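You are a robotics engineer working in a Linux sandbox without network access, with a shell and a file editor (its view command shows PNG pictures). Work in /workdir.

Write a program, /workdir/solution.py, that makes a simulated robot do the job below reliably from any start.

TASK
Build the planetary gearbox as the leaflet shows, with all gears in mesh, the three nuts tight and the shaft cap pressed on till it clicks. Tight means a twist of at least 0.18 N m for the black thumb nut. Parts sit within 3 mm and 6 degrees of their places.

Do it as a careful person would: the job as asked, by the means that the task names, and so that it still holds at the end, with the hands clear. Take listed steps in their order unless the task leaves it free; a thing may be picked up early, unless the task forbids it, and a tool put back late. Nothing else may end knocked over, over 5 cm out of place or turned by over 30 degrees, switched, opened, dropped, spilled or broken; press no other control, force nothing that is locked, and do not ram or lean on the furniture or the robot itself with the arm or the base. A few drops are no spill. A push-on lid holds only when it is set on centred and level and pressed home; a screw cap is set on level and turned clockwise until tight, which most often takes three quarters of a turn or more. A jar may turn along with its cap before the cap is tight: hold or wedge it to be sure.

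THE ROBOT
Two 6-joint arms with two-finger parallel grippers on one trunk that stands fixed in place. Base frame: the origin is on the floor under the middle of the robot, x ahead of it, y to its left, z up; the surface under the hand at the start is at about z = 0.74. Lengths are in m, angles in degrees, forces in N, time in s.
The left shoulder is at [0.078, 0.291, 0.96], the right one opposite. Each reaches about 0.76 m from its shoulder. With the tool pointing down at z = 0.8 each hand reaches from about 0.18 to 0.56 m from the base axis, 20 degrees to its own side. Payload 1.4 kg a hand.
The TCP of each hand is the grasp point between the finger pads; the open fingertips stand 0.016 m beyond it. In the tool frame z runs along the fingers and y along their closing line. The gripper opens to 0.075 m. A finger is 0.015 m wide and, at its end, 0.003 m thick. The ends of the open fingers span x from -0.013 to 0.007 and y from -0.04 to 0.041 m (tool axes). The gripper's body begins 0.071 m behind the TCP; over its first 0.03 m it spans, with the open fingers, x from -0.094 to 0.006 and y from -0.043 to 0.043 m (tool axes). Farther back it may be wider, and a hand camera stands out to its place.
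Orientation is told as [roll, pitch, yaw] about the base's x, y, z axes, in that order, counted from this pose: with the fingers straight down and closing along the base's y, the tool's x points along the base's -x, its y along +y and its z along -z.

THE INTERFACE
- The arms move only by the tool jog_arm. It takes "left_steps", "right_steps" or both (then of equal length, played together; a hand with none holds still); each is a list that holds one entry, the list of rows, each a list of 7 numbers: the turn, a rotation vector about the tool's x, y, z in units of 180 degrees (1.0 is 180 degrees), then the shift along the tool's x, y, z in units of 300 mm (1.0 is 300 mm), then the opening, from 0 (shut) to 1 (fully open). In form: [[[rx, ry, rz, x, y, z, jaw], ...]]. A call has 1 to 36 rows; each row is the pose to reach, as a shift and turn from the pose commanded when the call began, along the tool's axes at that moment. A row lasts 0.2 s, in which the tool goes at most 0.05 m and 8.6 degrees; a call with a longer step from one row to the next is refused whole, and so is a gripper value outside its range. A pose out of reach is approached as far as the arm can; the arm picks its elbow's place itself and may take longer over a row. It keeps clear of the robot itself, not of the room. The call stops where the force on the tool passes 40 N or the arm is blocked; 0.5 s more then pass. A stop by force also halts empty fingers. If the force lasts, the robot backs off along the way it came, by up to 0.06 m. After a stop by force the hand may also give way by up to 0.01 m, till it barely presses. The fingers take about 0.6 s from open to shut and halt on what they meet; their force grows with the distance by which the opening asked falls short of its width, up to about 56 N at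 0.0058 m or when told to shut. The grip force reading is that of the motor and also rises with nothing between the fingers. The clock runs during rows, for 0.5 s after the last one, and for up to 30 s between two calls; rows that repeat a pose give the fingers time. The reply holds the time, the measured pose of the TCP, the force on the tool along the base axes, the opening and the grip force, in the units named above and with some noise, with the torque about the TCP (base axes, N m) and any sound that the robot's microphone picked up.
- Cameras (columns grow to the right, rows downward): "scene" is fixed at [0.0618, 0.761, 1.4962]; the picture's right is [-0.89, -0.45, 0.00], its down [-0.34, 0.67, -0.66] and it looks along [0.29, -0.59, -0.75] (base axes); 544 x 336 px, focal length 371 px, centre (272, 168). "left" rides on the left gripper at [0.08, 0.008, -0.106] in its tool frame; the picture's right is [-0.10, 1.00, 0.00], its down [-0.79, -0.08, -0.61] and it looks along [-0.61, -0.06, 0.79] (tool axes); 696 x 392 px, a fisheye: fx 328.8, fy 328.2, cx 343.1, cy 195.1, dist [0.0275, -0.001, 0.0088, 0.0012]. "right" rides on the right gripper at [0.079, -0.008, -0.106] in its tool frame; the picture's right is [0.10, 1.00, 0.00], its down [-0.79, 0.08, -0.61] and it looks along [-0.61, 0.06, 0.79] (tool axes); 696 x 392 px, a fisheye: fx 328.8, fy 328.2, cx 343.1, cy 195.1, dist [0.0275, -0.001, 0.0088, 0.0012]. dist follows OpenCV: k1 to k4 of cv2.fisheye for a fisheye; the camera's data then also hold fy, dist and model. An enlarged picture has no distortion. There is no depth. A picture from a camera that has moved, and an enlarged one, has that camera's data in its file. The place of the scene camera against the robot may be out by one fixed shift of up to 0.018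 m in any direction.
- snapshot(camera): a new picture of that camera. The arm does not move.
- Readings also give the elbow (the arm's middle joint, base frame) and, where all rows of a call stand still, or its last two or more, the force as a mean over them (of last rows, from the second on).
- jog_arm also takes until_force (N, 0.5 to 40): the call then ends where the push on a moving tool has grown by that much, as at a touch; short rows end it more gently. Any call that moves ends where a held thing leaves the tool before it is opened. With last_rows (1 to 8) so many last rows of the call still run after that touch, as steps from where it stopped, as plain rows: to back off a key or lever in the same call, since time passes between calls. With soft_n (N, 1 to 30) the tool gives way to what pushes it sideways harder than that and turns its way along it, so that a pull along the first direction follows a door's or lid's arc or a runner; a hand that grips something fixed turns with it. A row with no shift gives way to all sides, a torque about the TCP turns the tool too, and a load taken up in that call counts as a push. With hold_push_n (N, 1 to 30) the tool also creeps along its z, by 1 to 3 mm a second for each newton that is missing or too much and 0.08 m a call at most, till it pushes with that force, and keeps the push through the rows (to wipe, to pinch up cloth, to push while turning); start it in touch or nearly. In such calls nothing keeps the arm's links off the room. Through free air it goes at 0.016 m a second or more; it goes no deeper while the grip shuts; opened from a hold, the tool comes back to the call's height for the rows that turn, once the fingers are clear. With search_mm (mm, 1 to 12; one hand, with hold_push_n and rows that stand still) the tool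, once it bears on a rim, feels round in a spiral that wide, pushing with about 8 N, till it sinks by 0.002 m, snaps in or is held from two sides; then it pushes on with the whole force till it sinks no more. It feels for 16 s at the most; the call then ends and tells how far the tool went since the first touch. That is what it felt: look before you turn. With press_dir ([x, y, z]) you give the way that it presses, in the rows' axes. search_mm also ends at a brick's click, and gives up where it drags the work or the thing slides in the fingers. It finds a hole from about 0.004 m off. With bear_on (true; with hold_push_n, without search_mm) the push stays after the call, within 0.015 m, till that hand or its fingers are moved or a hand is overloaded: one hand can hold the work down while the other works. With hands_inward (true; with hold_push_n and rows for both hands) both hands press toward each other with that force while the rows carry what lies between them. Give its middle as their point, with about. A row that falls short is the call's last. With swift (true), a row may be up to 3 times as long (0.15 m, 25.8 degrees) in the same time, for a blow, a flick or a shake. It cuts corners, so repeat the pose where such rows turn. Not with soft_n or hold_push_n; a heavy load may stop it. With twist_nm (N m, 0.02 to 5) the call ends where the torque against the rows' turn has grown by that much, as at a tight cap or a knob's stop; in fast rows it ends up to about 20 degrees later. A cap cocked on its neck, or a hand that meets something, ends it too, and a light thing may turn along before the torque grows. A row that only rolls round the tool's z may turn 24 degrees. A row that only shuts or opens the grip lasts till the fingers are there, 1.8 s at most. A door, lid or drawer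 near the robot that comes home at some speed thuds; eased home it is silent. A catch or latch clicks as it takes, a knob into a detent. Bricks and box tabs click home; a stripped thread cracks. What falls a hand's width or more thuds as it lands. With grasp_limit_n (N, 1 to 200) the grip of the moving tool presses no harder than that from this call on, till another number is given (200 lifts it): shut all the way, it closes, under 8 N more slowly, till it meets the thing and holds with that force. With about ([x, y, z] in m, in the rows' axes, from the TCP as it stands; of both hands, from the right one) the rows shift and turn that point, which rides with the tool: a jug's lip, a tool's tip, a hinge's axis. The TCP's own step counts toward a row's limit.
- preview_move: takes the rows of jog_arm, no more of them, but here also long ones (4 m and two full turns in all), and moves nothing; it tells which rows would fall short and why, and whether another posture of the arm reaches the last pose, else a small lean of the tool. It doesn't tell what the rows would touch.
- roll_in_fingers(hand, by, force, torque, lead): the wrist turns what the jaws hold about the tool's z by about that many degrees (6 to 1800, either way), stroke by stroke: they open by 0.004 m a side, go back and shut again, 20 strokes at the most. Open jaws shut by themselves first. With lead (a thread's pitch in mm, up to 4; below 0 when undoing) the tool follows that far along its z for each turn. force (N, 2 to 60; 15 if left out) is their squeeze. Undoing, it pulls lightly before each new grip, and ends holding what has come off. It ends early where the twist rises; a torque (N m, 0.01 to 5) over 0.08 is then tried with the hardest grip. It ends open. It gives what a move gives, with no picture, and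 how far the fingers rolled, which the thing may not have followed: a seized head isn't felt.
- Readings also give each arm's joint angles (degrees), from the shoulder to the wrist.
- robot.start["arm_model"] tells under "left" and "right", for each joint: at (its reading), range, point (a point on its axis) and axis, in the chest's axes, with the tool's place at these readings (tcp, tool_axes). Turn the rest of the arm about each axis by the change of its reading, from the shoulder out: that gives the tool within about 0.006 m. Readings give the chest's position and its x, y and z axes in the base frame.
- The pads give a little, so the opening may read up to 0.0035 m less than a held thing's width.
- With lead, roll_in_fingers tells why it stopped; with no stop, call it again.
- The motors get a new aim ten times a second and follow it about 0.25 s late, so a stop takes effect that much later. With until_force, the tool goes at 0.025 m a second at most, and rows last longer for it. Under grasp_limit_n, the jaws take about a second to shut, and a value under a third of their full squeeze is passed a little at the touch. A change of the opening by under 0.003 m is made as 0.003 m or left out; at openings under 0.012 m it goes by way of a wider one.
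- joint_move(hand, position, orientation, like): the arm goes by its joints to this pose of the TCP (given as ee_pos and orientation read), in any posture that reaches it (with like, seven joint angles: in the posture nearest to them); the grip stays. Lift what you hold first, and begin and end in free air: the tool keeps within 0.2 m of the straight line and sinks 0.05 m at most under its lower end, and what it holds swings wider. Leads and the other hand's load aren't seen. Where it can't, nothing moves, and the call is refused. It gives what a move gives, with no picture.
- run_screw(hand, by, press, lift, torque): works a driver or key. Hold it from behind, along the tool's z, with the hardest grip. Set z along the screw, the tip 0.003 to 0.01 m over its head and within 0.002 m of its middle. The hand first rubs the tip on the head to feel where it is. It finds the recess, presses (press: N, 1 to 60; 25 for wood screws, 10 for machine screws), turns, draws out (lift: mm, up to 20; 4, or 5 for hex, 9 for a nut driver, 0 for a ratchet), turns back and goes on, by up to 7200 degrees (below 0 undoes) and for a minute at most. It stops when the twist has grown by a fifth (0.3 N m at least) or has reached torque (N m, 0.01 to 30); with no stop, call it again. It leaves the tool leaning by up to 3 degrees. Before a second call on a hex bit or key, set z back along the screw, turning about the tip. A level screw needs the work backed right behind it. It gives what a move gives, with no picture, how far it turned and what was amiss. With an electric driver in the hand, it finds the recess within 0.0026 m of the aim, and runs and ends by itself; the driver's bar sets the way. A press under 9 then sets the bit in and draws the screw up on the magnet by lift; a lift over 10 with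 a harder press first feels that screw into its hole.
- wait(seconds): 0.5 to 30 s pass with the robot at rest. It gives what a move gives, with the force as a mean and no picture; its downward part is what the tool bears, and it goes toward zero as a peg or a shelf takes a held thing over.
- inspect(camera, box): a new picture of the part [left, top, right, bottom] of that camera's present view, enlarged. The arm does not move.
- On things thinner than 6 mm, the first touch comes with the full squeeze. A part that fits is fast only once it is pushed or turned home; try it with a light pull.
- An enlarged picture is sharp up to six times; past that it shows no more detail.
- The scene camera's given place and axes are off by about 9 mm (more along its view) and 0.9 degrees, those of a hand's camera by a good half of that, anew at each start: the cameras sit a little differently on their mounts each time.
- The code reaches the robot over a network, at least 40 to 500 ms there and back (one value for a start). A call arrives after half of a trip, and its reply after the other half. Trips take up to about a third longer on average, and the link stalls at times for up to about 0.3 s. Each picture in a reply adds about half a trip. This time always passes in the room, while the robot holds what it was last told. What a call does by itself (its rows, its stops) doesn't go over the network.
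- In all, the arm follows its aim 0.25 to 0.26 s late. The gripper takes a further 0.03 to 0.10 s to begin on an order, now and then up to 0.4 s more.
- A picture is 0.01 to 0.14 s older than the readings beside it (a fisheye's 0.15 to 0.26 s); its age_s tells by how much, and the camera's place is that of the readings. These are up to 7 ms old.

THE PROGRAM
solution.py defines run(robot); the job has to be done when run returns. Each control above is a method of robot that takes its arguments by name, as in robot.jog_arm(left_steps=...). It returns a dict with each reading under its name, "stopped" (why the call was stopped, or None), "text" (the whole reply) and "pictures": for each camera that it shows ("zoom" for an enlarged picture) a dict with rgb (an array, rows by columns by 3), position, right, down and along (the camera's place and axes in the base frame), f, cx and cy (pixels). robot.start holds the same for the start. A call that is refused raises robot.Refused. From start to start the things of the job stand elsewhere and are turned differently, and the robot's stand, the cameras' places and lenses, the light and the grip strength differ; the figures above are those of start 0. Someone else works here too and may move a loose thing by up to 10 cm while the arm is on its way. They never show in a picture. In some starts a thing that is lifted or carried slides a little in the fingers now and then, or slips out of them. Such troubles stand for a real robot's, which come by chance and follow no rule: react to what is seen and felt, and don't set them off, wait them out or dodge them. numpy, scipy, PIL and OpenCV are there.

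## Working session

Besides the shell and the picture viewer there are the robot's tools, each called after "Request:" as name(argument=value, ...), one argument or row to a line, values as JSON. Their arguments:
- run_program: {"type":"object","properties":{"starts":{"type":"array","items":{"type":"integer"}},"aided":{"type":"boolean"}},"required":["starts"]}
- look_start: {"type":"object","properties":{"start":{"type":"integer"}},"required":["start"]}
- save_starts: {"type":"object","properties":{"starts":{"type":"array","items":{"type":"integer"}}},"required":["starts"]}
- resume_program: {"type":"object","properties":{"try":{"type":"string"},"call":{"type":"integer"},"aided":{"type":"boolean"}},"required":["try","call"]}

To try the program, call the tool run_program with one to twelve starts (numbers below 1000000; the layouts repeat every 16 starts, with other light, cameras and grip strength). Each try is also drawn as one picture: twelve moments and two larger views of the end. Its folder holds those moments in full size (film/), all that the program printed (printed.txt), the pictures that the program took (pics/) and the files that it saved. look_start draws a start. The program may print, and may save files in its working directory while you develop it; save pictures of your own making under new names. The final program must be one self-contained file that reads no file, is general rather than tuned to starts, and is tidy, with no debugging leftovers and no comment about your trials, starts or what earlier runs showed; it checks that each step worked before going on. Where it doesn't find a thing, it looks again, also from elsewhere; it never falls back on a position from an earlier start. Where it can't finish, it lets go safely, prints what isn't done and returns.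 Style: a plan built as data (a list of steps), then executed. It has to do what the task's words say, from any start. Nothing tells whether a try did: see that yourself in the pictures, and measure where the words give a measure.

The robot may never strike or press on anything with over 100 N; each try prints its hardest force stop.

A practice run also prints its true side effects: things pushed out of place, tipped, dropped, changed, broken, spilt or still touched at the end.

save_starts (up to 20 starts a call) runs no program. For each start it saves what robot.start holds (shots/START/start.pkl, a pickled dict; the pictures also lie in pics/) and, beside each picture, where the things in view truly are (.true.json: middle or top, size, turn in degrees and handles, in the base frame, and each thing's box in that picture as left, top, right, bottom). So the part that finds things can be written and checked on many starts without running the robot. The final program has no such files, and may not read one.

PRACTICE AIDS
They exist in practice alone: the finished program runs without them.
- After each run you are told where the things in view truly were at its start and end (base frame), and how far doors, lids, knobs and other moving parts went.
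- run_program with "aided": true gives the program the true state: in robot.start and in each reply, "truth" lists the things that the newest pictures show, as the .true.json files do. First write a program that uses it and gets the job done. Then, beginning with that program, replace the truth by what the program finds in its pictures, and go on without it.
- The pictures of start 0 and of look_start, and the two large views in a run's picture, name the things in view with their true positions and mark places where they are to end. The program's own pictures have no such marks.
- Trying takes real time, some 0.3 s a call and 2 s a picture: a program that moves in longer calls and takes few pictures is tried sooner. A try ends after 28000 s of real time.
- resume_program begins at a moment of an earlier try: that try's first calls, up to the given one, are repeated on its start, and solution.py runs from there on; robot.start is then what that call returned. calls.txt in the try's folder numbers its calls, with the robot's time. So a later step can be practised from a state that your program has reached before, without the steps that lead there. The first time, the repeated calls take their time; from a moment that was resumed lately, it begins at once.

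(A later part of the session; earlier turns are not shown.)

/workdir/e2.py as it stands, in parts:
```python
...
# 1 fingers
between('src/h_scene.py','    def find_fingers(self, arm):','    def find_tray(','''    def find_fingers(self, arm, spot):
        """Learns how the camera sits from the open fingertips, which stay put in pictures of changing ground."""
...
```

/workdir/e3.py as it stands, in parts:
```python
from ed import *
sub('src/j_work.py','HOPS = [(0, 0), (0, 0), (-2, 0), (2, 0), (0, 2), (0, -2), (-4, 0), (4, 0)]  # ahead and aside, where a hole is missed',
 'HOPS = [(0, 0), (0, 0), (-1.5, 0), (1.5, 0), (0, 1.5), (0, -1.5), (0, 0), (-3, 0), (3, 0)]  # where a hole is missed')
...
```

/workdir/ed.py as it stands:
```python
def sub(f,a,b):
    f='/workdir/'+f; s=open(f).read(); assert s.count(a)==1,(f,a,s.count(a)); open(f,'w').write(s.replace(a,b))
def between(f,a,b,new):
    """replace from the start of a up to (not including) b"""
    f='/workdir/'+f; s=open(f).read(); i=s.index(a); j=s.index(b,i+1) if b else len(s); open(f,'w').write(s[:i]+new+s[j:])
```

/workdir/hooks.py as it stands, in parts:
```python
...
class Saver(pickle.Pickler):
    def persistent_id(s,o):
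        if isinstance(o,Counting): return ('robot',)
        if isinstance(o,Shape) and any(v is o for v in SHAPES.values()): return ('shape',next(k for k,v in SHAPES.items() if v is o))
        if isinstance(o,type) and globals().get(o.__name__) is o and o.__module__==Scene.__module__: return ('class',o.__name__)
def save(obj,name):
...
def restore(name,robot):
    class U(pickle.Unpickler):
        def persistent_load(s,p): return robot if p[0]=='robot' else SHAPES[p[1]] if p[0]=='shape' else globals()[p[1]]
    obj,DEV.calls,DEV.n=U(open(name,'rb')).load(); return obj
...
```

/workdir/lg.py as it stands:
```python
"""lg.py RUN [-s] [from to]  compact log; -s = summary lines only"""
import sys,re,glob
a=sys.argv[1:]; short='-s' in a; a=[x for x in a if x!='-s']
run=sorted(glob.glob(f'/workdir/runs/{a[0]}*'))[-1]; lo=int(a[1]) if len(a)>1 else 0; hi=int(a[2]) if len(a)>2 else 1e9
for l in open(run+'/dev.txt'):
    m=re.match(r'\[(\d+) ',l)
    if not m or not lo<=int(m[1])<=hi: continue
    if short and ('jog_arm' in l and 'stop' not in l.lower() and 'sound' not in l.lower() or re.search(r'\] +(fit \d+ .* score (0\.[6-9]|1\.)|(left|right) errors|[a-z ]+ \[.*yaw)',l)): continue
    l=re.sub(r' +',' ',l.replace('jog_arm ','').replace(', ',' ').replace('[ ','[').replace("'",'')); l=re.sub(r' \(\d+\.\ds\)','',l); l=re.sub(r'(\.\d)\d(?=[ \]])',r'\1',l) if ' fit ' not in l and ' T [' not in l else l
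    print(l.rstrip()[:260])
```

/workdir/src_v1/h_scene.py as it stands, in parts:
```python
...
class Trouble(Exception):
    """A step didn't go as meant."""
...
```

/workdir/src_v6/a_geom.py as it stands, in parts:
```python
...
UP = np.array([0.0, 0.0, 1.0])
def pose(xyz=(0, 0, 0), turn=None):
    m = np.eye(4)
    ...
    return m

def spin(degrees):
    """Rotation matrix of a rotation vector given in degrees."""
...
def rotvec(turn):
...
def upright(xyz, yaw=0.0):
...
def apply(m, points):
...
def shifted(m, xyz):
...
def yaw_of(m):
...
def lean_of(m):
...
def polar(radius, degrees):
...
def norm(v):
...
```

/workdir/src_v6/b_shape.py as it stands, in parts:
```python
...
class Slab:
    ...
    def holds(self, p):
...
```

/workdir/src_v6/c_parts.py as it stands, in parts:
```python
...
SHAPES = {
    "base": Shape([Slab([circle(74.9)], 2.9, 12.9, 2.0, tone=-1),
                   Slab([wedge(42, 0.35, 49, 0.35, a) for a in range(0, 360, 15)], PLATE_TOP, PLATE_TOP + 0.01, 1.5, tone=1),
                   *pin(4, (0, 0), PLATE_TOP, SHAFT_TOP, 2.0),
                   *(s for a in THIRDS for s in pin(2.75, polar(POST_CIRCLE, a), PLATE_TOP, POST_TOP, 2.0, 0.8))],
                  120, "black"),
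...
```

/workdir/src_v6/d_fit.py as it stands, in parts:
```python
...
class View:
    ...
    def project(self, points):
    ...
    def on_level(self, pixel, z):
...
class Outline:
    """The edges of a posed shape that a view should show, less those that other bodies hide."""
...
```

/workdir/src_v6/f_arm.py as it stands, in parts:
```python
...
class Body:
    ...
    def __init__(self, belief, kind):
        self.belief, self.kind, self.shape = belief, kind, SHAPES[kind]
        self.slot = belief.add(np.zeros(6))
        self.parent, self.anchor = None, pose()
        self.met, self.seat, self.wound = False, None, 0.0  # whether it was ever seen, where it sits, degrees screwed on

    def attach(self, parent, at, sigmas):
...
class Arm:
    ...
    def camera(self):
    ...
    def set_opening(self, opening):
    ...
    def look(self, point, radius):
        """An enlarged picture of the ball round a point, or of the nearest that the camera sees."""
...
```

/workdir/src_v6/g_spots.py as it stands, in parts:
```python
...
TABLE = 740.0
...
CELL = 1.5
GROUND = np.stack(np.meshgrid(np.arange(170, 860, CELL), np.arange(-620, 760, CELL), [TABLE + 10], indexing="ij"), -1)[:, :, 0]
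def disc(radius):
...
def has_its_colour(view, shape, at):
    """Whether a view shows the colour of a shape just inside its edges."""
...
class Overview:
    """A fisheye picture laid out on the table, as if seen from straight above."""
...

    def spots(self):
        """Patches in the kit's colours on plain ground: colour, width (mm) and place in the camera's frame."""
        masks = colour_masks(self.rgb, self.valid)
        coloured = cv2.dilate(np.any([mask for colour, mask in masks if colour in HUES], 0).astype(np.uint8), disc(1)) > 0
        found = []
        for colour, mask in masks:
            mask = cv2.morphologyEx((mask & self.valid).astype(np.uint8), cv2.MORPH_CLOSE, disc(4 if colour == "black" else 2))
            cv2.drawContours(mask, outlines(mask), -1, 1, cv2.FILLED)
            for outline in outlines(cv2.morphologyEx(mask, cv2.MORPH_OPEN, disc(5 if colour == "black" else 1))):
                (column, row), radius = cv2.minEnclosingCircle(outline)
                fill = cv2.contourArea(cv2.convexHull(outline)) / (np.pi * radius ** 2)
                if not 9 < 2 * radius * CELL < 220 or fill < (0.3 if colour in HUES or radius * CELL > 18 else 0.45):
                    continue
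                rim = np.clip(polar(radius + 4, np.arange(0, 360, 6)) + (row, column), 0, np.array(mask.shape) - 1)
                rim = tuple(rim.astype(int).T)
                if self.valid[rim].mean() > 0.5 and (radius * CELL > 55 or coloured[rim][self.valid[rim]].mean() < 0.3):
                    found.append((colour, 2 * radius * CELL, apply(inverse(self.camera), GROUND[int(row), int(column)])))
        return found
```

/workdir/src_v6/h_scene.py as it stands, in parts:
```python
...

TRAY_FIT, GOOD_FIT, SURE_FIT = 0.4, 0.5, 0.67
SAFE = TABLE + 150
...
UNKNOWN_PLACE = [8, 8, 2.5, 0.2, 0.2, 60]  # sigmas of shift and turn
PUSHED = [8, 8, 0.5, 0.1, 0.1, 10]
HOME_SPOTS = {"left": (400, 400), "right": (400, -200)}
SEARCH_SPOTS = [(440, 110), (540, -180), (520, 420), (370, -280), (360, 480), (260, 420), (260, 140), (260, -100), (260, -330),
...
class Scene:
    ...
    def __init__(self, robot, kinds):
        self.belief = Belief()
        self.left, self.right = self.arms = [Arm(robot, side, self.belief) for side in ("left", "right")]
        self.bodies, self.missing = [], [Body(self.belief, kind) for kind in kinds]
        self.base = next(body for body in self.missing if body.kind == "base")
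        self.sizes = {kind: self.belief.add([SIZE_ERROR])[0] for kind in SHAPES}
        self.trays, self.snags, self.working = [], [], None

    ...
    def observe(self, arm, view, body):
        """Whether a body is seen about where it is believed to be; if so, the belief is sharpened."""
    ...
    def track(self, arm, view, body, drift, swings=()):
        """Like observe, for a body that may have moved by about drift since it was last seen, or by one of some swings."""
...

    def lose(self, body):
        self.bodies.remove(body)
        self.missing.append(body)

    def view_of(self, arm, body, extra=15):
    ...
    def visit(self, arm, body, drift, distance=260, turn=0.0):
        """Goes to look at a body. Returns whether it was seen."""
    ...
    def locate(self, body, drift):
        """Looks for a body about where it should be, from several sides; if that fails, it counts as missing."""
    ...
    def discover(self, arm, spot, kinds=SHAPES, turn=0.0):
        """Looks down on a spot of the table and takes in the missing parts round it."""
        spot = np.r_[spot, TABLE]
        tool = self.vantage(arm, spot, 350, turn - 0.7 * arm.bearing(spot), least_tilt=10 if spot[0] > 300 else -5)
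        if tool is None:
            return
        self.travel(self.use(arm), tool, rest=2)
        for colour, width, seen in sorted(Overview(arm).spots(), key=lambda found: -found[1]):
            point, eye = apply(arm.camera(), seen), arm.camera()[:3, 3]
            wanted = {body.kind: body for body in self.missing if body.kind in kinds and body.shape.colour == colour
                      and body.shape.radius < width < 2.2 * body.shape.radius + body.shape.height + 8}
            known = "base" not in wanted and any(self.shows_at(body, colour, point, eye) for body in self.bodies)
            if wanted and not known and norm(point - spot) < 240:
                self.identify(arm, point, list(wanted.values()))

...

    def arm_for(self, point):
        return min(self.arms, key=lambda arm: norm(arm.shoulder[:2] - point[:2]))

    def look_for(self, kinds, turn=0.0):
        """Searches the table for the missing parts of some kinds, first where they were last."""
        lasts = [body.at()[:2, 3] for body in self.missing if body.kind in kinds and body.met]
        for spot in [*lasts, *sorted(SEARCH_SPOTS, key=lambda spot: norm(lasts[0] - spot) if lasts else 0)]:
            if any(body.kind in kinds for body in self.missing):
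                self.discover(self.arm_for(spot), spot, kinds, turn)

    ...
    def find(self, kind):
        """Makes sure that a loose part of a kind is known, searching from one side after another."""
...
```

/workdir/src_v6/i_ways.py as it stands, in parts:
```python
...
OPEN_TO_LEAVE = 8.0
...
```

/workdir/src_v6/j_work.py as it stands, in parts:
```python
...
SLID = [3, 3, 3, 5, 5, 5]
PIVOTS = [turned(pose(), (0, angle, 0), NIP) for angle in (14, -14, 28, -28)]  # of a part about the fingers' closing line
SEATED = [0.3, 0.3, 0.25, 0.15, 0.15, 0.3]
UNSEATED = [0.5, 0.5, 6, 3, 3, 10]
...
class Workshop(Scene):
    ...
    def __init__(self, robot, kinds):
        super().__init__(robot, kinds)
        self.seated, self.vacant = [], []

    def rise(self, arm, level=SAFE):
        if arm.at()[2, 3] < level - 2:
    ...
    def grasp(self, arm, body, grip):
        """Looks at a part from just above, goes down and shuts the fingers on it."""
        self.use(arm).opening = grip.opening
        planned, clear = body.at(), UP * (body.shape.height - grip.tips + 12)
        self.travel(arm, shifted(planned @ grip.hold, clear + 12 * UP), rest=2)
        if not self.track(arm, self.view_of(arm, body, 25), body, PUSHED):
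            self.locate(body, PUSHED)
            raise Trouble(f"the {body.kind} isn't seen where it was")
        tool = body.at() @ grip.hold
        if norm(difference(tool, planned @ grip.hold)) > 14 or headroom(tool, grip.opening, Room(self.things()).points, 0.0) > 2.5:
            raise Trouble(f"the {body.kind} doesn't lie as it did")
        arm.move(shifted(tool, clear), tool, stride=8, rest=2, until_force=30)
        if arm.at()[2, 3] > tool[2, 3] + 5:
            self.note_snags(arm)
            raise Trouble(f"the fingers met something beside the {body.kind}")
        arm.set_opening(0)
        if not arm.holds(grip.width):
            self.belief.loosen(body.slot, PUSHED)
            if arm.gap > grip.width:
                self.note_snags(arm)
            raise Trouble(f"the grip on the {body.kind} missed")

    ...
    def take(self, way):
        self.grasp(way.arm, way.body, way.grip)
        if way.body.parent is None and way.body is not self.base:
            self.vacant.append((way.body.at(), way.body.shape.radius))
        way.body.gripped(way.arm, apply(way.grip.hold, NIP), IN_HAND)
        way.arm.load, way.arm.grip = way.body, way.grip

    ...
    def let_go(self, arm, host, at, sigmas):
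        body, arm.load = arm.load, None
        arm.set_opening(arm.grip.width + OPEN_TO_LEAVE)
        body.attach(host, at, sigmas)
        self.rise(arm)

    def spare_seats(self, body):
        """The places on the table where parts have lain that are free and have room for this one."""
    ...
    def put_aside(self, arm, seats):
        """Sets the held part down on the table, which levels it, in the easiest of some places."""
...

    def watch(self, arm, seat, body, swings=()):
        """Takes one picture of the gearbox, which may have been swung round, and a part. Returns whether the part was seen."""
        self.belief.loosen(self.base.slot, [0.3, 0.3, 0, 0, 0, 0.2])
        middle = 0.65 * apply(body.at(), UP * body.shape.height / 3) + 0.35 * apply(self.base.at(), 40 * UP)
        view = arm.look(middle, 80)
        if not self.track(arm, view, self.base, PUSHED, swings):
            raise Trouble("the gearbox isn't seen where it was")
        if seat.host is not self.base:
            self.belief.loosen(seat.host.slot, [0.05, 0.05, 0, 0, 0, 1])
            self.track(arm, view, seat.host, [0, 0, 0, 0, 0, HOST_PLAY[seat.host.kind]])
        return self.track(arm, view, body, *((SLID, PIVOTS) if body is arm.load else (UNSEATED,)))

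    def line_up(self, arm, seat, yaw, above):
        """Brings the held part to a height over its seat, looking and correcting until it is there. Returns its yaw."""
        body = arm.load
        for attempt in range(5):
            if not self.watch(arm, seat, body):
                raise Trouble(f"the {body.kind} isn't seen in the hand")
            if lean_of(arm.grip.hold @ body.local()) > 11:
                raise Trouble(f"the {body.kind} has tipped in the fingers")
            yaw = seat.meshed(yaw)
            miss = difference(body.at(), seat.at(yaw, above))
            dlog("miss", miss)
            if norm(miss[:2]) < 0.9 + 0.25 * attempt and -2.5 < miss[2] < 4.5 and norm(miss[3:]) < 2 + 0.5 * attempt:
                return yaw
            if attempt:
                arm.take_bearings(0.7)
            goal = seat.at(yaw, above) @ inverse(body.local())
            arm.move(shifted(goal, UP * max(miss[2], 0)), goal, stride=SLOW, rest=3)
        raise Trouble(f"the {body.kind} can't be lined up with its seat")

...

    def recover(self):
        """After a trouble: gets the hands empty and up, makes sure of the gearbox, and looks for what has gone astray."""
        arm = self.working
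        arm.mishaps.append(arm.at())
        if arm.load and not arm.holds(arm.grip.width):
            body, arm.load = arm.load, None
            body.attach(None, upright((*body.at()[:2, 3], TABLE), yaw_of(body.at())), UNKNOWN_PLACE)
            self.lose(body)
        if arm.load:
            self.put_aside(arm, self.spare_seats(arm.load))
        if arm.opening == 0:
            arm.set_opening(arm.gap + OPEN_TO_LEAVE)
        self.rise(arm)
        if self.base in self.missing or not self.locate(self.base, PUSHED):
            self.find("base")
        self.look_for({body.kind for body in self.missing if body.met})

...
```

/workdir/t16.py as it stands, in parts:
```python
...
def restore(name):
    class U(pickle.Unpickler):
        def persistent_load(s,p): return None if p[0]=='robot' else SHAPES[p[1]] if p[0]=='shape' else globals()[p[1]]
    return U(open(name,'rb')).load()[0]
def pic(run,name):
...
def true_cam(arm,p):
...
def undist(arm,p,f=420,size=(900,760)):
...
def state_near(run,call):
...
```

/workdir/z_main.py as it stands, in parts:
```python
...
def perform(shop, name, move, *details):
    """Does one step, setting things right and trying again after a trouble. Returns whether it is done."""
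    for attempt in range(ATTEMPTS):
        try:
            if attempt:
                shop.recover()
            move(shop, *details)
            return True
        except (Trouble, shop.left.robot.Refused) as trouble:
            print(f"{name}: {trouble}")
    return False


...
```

```bash
cd /workdir; cat > e1.py <<'E'
from ed import *
# --- spots: known bodies rubbed out
sub('src/g_spots.py','''    def spots(self):
        """Patches in the kit's colours on plain ground: colour, width (mm) and place in the camera's frame."""
''','''    def hull(self, body):
        """The outline of the cells in which a body shows."""
        eye = self.camera[:3, 3]
        rays = apply(body.at(), body.shape.skin) - eye
        cells = (eye + rays * (GROUND[0, 0, 2] - eye[2]) / rays[:, 2:] - GROUND[0, 0]) / CELL
        return cv2.convexHull(np.ascontiguousarray(cells[:, 1::-1], np.int32))

    def spots(self, known=()):
        """Patches in the kit's colours on plain ground, less known bodies: colour, width (mm), place in the camera's frame."""
''')
sub('src/g_spots.py','''            mask = cv2.morphologyEx((mask & self.valid).astype(np.uint8), cv2.MORPH_CLOSE, disc(4 if colour == "black" else 2))
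''','''            mask = (mask & self.valid).astype(np.uint8)
            for hull in [self.hull(body) for body in known if body.shape.colour == colour]:
                cv2.polylines(cv2.fillConvexPoly(mask, hull, 0), [hull], True, 0, 7)
            mask = cv2.morphologyEx(mask, cv2.MORPH_CLOSE, disc(4 if colour == "black" else 2))
''')
sub('src/h_scene.py','TRAY_FIT, GOOD_FIT, SURE_FIT = 0.4, 0.5, 0.67','TRAY_FIT, GOOD_FIT, SURE_FIT, CLEAR_FIT = 0.4, 0.5, 0.67, 0.75')
sub('src/h_scene.py','''PUSHED = [8, 8, 0.5, 0.1, 0.1, 10]
''','''LEVEL, ASLANT = [20, 20, 2.5, 0.2, 0.2, 5], [4, 4, 3, 4, 4, 3]
PUSHED = [8, 8, 0.5, 0.1, 0.1, 10]
LEANS = [spin([*polar(6, a), 0]) for a in range(0, 360, 60)]  # of a part that has fallen onto an edge
''')
between('src/h_scene.py','        for colour, width, seen in sorted(Overview','    def arm_for','''        lost = any(body.met and body.kind in kinds for body in self.missing)
        doubtful = []
        for colour, width, seen in sorted(Overview(arm).spots(self.bodies if lost else ()), key=lambda found: -found[1]):
            point = apply(arm.camera(), seen)
            wanted = {body.kind: body for body in self.missing if body.kind in kinds and body.shape.colour == colour
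                      and body.shape.radius < width < 2.2 * body.shape.radius + body.shape.height + 8}
            if wanted and norm(point - spot) < 240 and ("base" in wanted or not self.accounts_for(arm, colour, point)):
                body, score = self.identify(arm, point, wanted.values())
                if body:
                    self.missing.remove(body)
                    self.bodies.append(body)
                    doubtful += [body] * (score < CLEAR_FIT)
        for body in doubtful:
            if not any(self.visit(arm, body, 0, turn=turn) for turn in (50, -50)):
                self.lose(body)
        for body in self.bodies:
            body.met = True

    def accounts_for(self, arm, colour, point):
        """Whether a known body explains a patch of colour that an arm's camera sees in the direction of a point."""
        ray = arm.camera()[:3, 3] - point
        for body in self.bodies:
            heights = body.at()[2, 3] + np.linspace(0, body.shape.height, 5) - point[2]
            miss = norm((point + np.outer(heights, ray / ray[2]) - body.at()[:3, 3])[:, :2]).min()
            if miss < (0.5 * body.shape.radius + 12 if colour == body.shape.colour else body.shape.radius):
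                return True
        return False

    def lying(self, arm, view, body, point):
        """How a part best fits a patch of colour, level or, if it has gone astray, aslant: the fit, the pose and its sigmas."""
        middle = view.on_level(view.project(point), TABLE + 2 + min(body.shape.height / 2, 0.3 * body.shape.radius + 12))
        body.attach(None, upright((*middle[:2], TABLE + 2.5), yaw_of(body.at())), UNKNOWN_PLACE)
        level, _ = self.sight(arm, view, body)
        flat = upright((*level.at[:2, 3], TABLE + 2.5), yaw_of(level.at))
        best = level, flat, LEVEL
        for lean in LEANS if body.met and level.score < CLEAR_FIT else ():
            body.attach(None, pose(flat[:3, 3] + 0.08 * body.shape.radius * UP, lean @ flat[:3, :3]), ASLANT)
            fit, _ = self.sight(arm, view, body)
            if fit.score > max(best[0].score, level.score + 0.08):
                best = fit, fit.at, ASLANT
        return best

    def identify(self, arm, point, wanted):
        """Looks closer at a patch of colour. Returns the wanted part that fits it best, if any does, and how well."""
        view = arm.look(point, max(body.shape.radius + body.shape.height / 3 for body in wanted) + 25)
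        trials = [(*self.lying(arm, view, body, point), body) for body in wanted]
        for fit, at, sigmas, body in sorted(trials, key=lambda trial: -trial[0].score):
            if (fit.score >= GOOD_FIT + 0.05 and fit.count > 0.55 * len(Outline(view, body.shape, fit.at).points)
                    and has_its_colour(view, body.shape, fit.at)
                    and (body is self.base or not self.accounts_for(arm, body.shape.colour, fit.at[:3, 3]))):
                body.attach(None, at, sigmas)
                return body if self.observe(arm, view, body) else None, fit.score
        return None, 0.0

''')
# --- work
sub('src/j_work.py','''            self.locate(body, PUSHED)
            raise Trouble(f"the {body.kind} isn't seen where it was")
        tool =''','''            if body.parent:
                self.locate(body, PUSHED)
            else:
                self.lose(body)
            raise Trouble(f"the {body.kind} isn't seen where it was")
        tool =''')
sub('src/j_work.py','if way.body.parent is None and way.body is not self.base:','if way.body.parent is None and way.body is not self.base and lean_of(way.body.at()) < 2:')
sub('src/j_work.py','''        arm.set_opening(arm.grip.width + OPEN_TO_LEAVE)
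        body.attach(host, at, sigmas)
''','''        body.attach(host, at, sigmas)
        arm.set_opening(arm.grip.width + OPEN_TO_LEAVE)
''')
sub('src/j_work.py','''    def watch(self, arm, seat, body, swings=()):
        """Takes one picture of the gearbox, which may have been swung round, and a part. Returns whether the part was seen."""
''','''    def watch(self, arm, seat, body, swings=(), pivots=()):
        """Takes one picture of the gearbox, which may have swung round, and a part, which may have pivoted in the hand.
        Returns whether the part was seen."""
''')
sub('src/j_work.py','self.track(arm, view, body, *((SLID, PIVOTS) if body is arm.load else (UNSEATED,)))','self.track(arm, view, body, SLID if body is arm.load else UNSEATED, pivots)')
sub('src/j_work.py','''            if not self.watch(arm, seat, body):
                raise Trouble(f"the {body.kind} isn't seen in the hand")''','''            if not self.watch(arm, seat, body, pivots=PIVOTS if not attempt and body.shape.radius > 30 else ()):
                raise Trouble(f"the {body.kind} isn't seen in the hand")''')
sub('src/j_work.py',"# of a part about the fingers' closing line","# of a wide part about the fingers' closing line")
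E
python e1.py; python build.py hooks.py m_dev.py
cat > t47.py <<'E'
from t16 import *
import load,t16
for m in (load,t16): m.dlog=lambda *a:None
ims=[]
for run,call,kind,where in (('036_start74',329,'ring',(450,410)),('036_start69',489,'bridge',None)):
    names=sorted((os.path.basename(f)[:-5] for f in glob.glob(f'runs/{run}/pics/*_[lr]*t.json')),key=lambda n:int(n.split('_')[0])); n=0
    for name in names:
        shop=state_near(run,call)
        if int(name.split('_')[0])<(140 if kind=='ring' else 300): continue
        if kind=='bridge':
            b=[x for x in shop.bodies if x.kind==kind][0]; where=b.at()[:2,3]; shop.lose(b)
        arm=shop.left if 'left' in name else shop.right; p=pic(run,name); cam=true_cam(arm,p); arm.gap=30
        if norm(cam[:2,3]-where)>200: continue
        V=undist(arm,p,700,(1400,1200))
        arm.overview=lambda:p['rgb']; arm.look=lambda *a:V; shop.travel=lambda *a,**k:None; shop.working=arm; shop.vantage=lambda *a,**k:pose()
        sc=[]; s0=shop.sight
        def sight(*a): r=s0(*a); sc.append(round(r[0].score,2)); return r
        shop.sight=sight; b=[x for x in shop.missing if x.kind==kind][0]; shop.discover(arm,where,[kind]); print(run,name,sc,b in shop.bodies,b.at()[:3,3],rotvec(b.at()),lean_of(b.at()))
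        n+=1
        if n>5: break
E
python t47.py
```

```text
036_start74 234_left [] False [780.43  55.35 742.5 ] [  0.     0.   -26.45] 0.0
036_start74 401_left [np.float64(0.29), np.float64(0.47), np.float64(0.47), np.float64(0.47), np.float64(0.47), np.float64(0.47), np.float64(0.46)] False [423.54 432.42 748.1 ] [  3.67  -4.77 -15.12] 6.000000000000086Traceback (most recent call last):
  File "/workdir/t47.py", line 18, in <module>
    shop.sight=sight; b=[x for x in shop.missing if x.kind==kind][0]; shop.discover(arm,where,[kind]); print(run,name,sc,b in shop.bodies,b.at()[:3,3],rotvec(b.at()),lean_of(b.at()))
                                                                      ~~~~~~~~~~~~~^^^^^^^^^^^^^^^^^^
  File "/workdir/src/h_scene.py", line 191, in discover
    doubtful += [body] * (score < CLEAR_FIT)
                ~~~~~~~^~~~~~~~~~~~~~~~~~~~~
TypeError: can't multiply sequence by non-int of type 'numpy.bool'
```

```bash
cd /workdir; cat > e2.py <<'E'
from ed import *
sub('src/f_arm.py','''        self.met, self.seat, self.wound = False, None, 0.0  # whether it was ever seen, where it sits, degrees screwed on''',
'''        self.lost_at, self.seat, self.wound = None, None, 0.0  # where it went astray, where it sits, degrees screwed on''')
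sub('src/h_scene.py','''    def lose(self, body):
        self.bodies.remove(body)
        self.missing.append(body)
''','''    def forget(self, body):
        self.bodies.remove(body)
        self.missing.append(body)

    def lose(self, body):
        body.lost_at = tuple(body.at()[:2, 3])
        self.forget(body)

    def astray(self, kinds=SHAPES):
        return [body for body in self.missing if body.lost_at and body.kind in kinds]
''')
sub('src/h_scene.py','''        lost = any(body.met and body.kind in kinds for body in self.missing)
        doubtful = []
        for colour, width, seen in sorted(Overview(arm).spots(self.bodies if lost else ()), key=lambda found: -found[1]):''',
'''        spots, doubtful = Overview(arm).spots(self.bodies if self.astray(kinds) else ()), []
        for colour, width, seen in sorted(spots, key=lambda found: -found[1]):''')
sub('src/h_scene.py','''                    doubtful += [body] * (score < CLEAR_FIT)
''','''                    doubtful += [body] if score < CLEAR_FIT else []
''')
sub('src/h_scene.py','''                self.lose(body)
        for body in self.bodies:
            body.met = True
''','''                self.forget(body)
''')
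sub('src/h_scene.py','''Looks down on a spot of the table and takes in the missing parts round it."""''','''Looks down on a spot of the table and takes in the missing parts round it; in doubt, a second look decides."""''')
sub('src/h_scene.py','LEANS if body.met and','LEANS if body.lost_at and')
sub('src/h_scene.py','''        lasts = [body.at()[:2, 3] for body in self.missing if body.kind in kinds and body.met]
''','''        lasts = [np.array(body.lost_at) for body in self.astray(kinds)]
''')
sub('src/j_work.py','self.look_for({body.kind for body in self.missing if body.met})','self.look_for({body.kind for body in self.astray()})')
sub('t47.py','''        arm=shop.left if''','''        for x in shop.bodies+shop.missing: x.lost_at=tuple(where) if x in shop.missing else None
        arm=shop.left if''')
sub('t47.py','sc.append(round(r[0].score,2))','sc.append(round(float(r[0].score),2))')
E
python e2.py; grep -n '\.met' src/*.py; python build.py hooks.py m_dev.py;  python t47.py
```

```text
036_start74 234_left [] False [780.43  55.35 742.5 ] [  0.     0.   -26.45] 0.0
036_start74 401_left [0.29, 0.47, 0.47, 0.47, 0.47, 0.47, 0.46] False [423.54 432.42 748.1 ] [  3.67  -4.77 -15.12] 6.000000000000086
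036_start74 430_left [0.39, 0.67, 0.68, 0.67, 0.68, 0.68, 0.68, 0.68, 0.68] True [423.97 433.34 747.46] [  5.04   1.43 -14.13] 5.224371029587418
036_start74 433_left [0.35, 0.74, 0.74, 0.73, 0.74, 0.74, 0.73, 0.73, 0.74] True [424.5  432.32 747.35] [  5.14   1.45 -14.23] 5.325580462464442
036_start74 436_left [0.34, 0.56, 0.56, 0.56, 0.56, 0.54, 0.56, 0.56, 0.56, 0.56] True [424.1  432.61 747.76] [  5.16   1.74 -14.12] 5.434253978828871
036_start74 444_left [] False [780.43  55.35 742.5 ] [  0.     0.   -26.45] 0.0
036_start69 497_right [0.61, 0.88, 0.88, 0.88, 0.88, 0.87, 0.88, 0.88] True [ 519.75 -236.14  745.07] [-5.89  3.1   3.53] 6.657363691903934
036_start69 500_right [0.61, 0.87, 0.87, 0.86, 0.86, 0.86, 0.86, 0.86] True [ 519.52 -235.24  744.94] [-6.15  3.16  3.48] 6.910438426895511
036_start69 503_right [] False [ 519.92 -236.06  747.13] [-0.22  0.14  5.08] 0.2627096592208561
036_start69 538_right [0.63, 0.9, 0.9, 0.9, 0.9, 0.9, 0.89, 0.9] True [ 519.49 -236.59  745.16] [-5.23  3.11  3.72] 6.081434409153532
036_start69 541_right [0.6, 0.88, 0.88, 0.88, 0.88, 0.88, 0.88, 0.88] True [ 519.9  -236.94  745.21] [-5.83  3.16  3.39] 6.625713140753363
```

```bash
cd /workdir; cat > e3.py <<'E'
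from ed import *
sub('src/h_scene.py','''LEANS = [spin([*polar(6, a), 0]) for a in range(0, 360, 60)]  # of a part that has fallen onto an edge
''','')
between('src/h_scene.py','        best = level, flat, LEVEL','    def identify','''        if body.lost_at and level.score < CLEAR_FIT:
            body.attach(None, shifted(flat, 0.08 * body.shape.radius * UP), ASLANT)
            aslant, _ = self.sight(arm, view, body)
            if aslant.score > level.score + 0.08:
                return aslant, aslant.at, ASLANT
        return level, flat, LEVEL

''')
sub('src/h_scene.py','[4, 4, 3, 4, 4, 3]','[4, 4, 3, 5, 5, 3]')
E
python e3.py; python t47.py
```

```text
036_start74 234_left [] False [780.43  55.35 742.5 ] [  0.     0.   -26.45] 0.0
036_start74 401_left [0.29, 0.46] False [423.54 432.42 748.1 ] [  0.     0.   -15.14] 0.0
036_start74 430_left [0.39, 0.68, 0.68, 0.67] True [423.96 433.38 747.47] [  5.04   1.44 -14.12] 5.231531334559048
036_start74 433_left [0.35, 0.74, 0.73, 0.74] True [424.5  432.33 747.35] [  5.14   1.45 -14.23] 5.32667865573889
036_start74 436_left [0.34, 0.56, 0.56, 0.56, 0.56] True [424.1  432.63 747.76] [  5.17   1.74 -14.12] 5.437145811682602
036_start74 444_left [] False [780.43  55.35 742.5 ] [  0.     0.   -26.45] 0.0
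036_start69 497_right [0.61, 0.88, 0.88] True [ 519.75 -236.14  745.08] [-5.89  3.1   3.53] 6.651119932362841
036_start69 500_right [0.61, 0.87, 0.86] True [ 519.52 -235.24  744.95] [-6.14  3.16  3.48] 6.903337173060947
036_start69 503_right [] False [ 519.92 -236.06  747.13] [-0.22  0.14  5.08] 0.2627096592208561
036_start69 538_right [0.63, 0.9, 0.9] True [ 519.49 -236.59  745.17] [-5.22  3.11  3.72] 6.074265677159972
036_start69 541_right [0.6, 0.88, 0.88] True [ 519.9  -236.94  745.22] [-5.82  3.16  3.39] 6.620194075651412
```

```bash
cd /workdir; grep -H "slipped\|tipped" runs/0*/printed.txt | sed 's/runs.//; s/printed.txt://' | head -40; python lg.py 036_start74 181 188 | grep -vE ' crept|colour|errors'; python lg.py 036_start69 428 433 | grep -vE ' crept|colour|errors'
```

```text
031_start16/382 the cap on the shaft : the cap has slipped from the fingers
035_start55/203 the lower ring gear : the ring has slipped from the fingers
036_start69/195 the lower ring gear : the ring has slipped from the fingers
036_start69/433 the bridge : the bridge has slipped from the fingers
036_start74/188 the lower ring gear : the ring has slipped from the fingers
[181 365s] left 1 [392.4 47.9 787.5] [1.8 -21.7 -6.8] F [-0.3 -0.3 1.1] T [-0.04 0.02 0.0] gap 24.6 0.1
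[182 368s] left 11 [392.4 49. 891. ] [1.8 -21.7 -6.8] F [-0.1 -1.9 -1.1] T [0.03 -0.03 0.04] gap 24.6 0.0
[182 368s] lag [0.4 0.0 -1.1] [-0. -0. -0.]
[183 368s] fit 129 l base score 0.77 n 1394 d [0.48 0.16 0.51 0.04 -0.02 0.02] at [411.45 46.47 739.97] yaw -5.9
[183 368s] fit 130 l red carrier score 0.81 n 735 d [-0.29 -0.03 0.07 -0. 0.06 0.11] at [410.89 46.68 753.56] yaw -65.8
[183 368s] sits red carrier [-0.1 0.0 -0.0 -0. 0.0 0. ]
[183 368s] STEP 6 the lower ring gear
[183 368s] WAY (left 10 21) cost 0.3 None
[184 376s] left 17 [432.4 441.6 813.9] [2.3 -8.9 -27.7] F [-0.6 0.5 0.3] T [0.01 -0.02 0.0] gap 20.6 0.0
[184 376s] lag [-0.1 0.3 2.1] [0.3 -0.2 0.2]
[185 376s] fit 131 l ring score 0.90 n 928 d [0.52 -0.54 -0.4 -0.09 -0.01 -0.17] at [410.25 392.23 742.84] yaw -26.5
[186 379s] left 9 {until_force: 30} [431.8 441. 773.7] [1.9 -8.7 -27.6] F [-0.9 0.6 1.7] T [0.02 0.04 -0.01] gap 20.6 0.2
[186 379s] lag [-1.1 0.8 0.7] [0.1 0.0 0.4]
[187 380s] left 1 [432. 441.1 773.6] [2.0 -8.7 -28.0] F [-0.2 -0.1 0.7] T [0.02 0.02 0.03] gap 6.0 54.8
[188 383s] left 14 [430.8 441.6 905.7] [1.9 -8.6 -28.0] F [-0.7 -0.8 -2.1] T [0.06 -0.05 -0.02] gap 0.0 41.8 stopped in row 13 (left hand): the held thing left the tool; the commanded pose is now the measured one
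[188 383s] TROUBLE Trouble(the ring has slipped from the fingers)
[188 383s] STEP 6 the lower ring gear 1
[428 1138s] right 23 [514.3 -237.1 791.9] [3.6 -27.6 62.7] F [0.2 -0.2 1.3] T [-0.01 0.0 -0.02] gap 32.5 0.1
[428 1138s] lag [-2.6 0.6 1.6] [-0.2 0.1 -0.2]
[430 1138s] fit 359 r bridge score 0.93 n 571 d [0.26 -0.62 -0.01 -0.04 -0.03 -0.11] at [540.28 -193.27 742.32] yaw 6.1
[431 1143s] right 8 {until_force: 30} [516.4 -237.3 759.9] [3.7 -27.8 62.7] F [1.0 0.9 0.6] T [-0.02 0.07 -0.01] gap 32.5 0.0
[431 1143s] lag [-0.8 1.2 -0.5] [0.0 0.1 -0.1]
[432 1144s] right 1 [516.9 -237. 760.2] [3.6 -27.8 62.8] F [-3.1 0.5 0.7] T [0.0 -0.02 0.03] gap 17.0 57.6
[433 1148s] right 14 [516.4 -234.9 887.4] [3.7 -27.8 62.7] F [2.0 -0.7 1.0] T [-0.04 0.01 0.02] gap 0.0 44.5 stopped in row 12 (right hand): the held thing left the tool; the commanded pose is now the measured one
[433 1148s] TROUBLE Trouble(the bridge has slipped from the fingers)
[433 1148s] STEP 16 the bridge 1
```

```bash
cd /workdir; cat > e4.py <<'E'
from ed import *
between('src/j_work.py','    def recover(self):',None,'''    def unload(self, arm):
        """Puts aside what a hand holds, or notes that it has been lost."""
        if arm.load and arm.holds(arm.grip.width):
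            self.put_aside(arm, self.spare_seats(arm.load))
        elif arm.load:
            body, arm.load = arm.load, None
            body.attach(None, upright((*body.at()[:2, 3], TABLE), yaw_of(body.at())), UNKNOWN_PLACE)
            self.lose(body)

    def release(self, arm):
        arm.load = None
        if arm.opening == 0:
            arm.set_opening(arm.gap + OPEN_TO_LEAVE)

    def recover(self):
        """After a trouble: gets the hand empty and up, makes sure of the gearbox, and looks for what has gone astray."""
        self.working.mishaps.append(self.working.at())
        for move in (self.unload, self.release, self.rise):
            move(self.working)
        if self.base in self.missing or not self.locate(self.base, PUSHED):
            self.find("base")
        self.look_for({body.kind for body in self.astray()})

    def leave(self):
        """Gets the hand empty and clear of the work, going on past any trouble."""
        for move in (self.unload, self.release, self.rise, self.park):
            try:
                move(self.working)
            except self.troubles as trouble:
                print(f"leaving: {trouble}")
''')
sub('src/j_work.py','''        self.seated, self.vacant = [], []
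''','''        self.seated, self.vacant = [], []
        self.troubles = Trouble, robot.Refused
''')
sub('src/h_scene.py','self.trays, self.snags, self.working = [], [], None','self.trays, self.snags, self.working = [], [], self.left')
sub('z_main.py','except (Trouble, shop.left.robot.Refused) as trouble','except shop.troubles as trouble')
sub('hooks.py',"        if isinstance(o,Counting): return ('robot',)\n","        if isinstance(o,Counting): return ('robot',)\n        if isinstance(o,type) and o.__name__=='Refused': return ('refused',)\n")
sub('hooks.py',"return robot if p[0]=='robot' else SHAPES","return robot if p[0]=='robot' else robot.Refused if p[0]=='refused' else SHAPES")
sub('t16.py',"return None if p[0]=='robot' else","return None if p[0] in ('robot','refused') else")
E
python e4.py; python build.py hooks.py m_dev.py; cat cfg.py
```

```text
attempts=8
```

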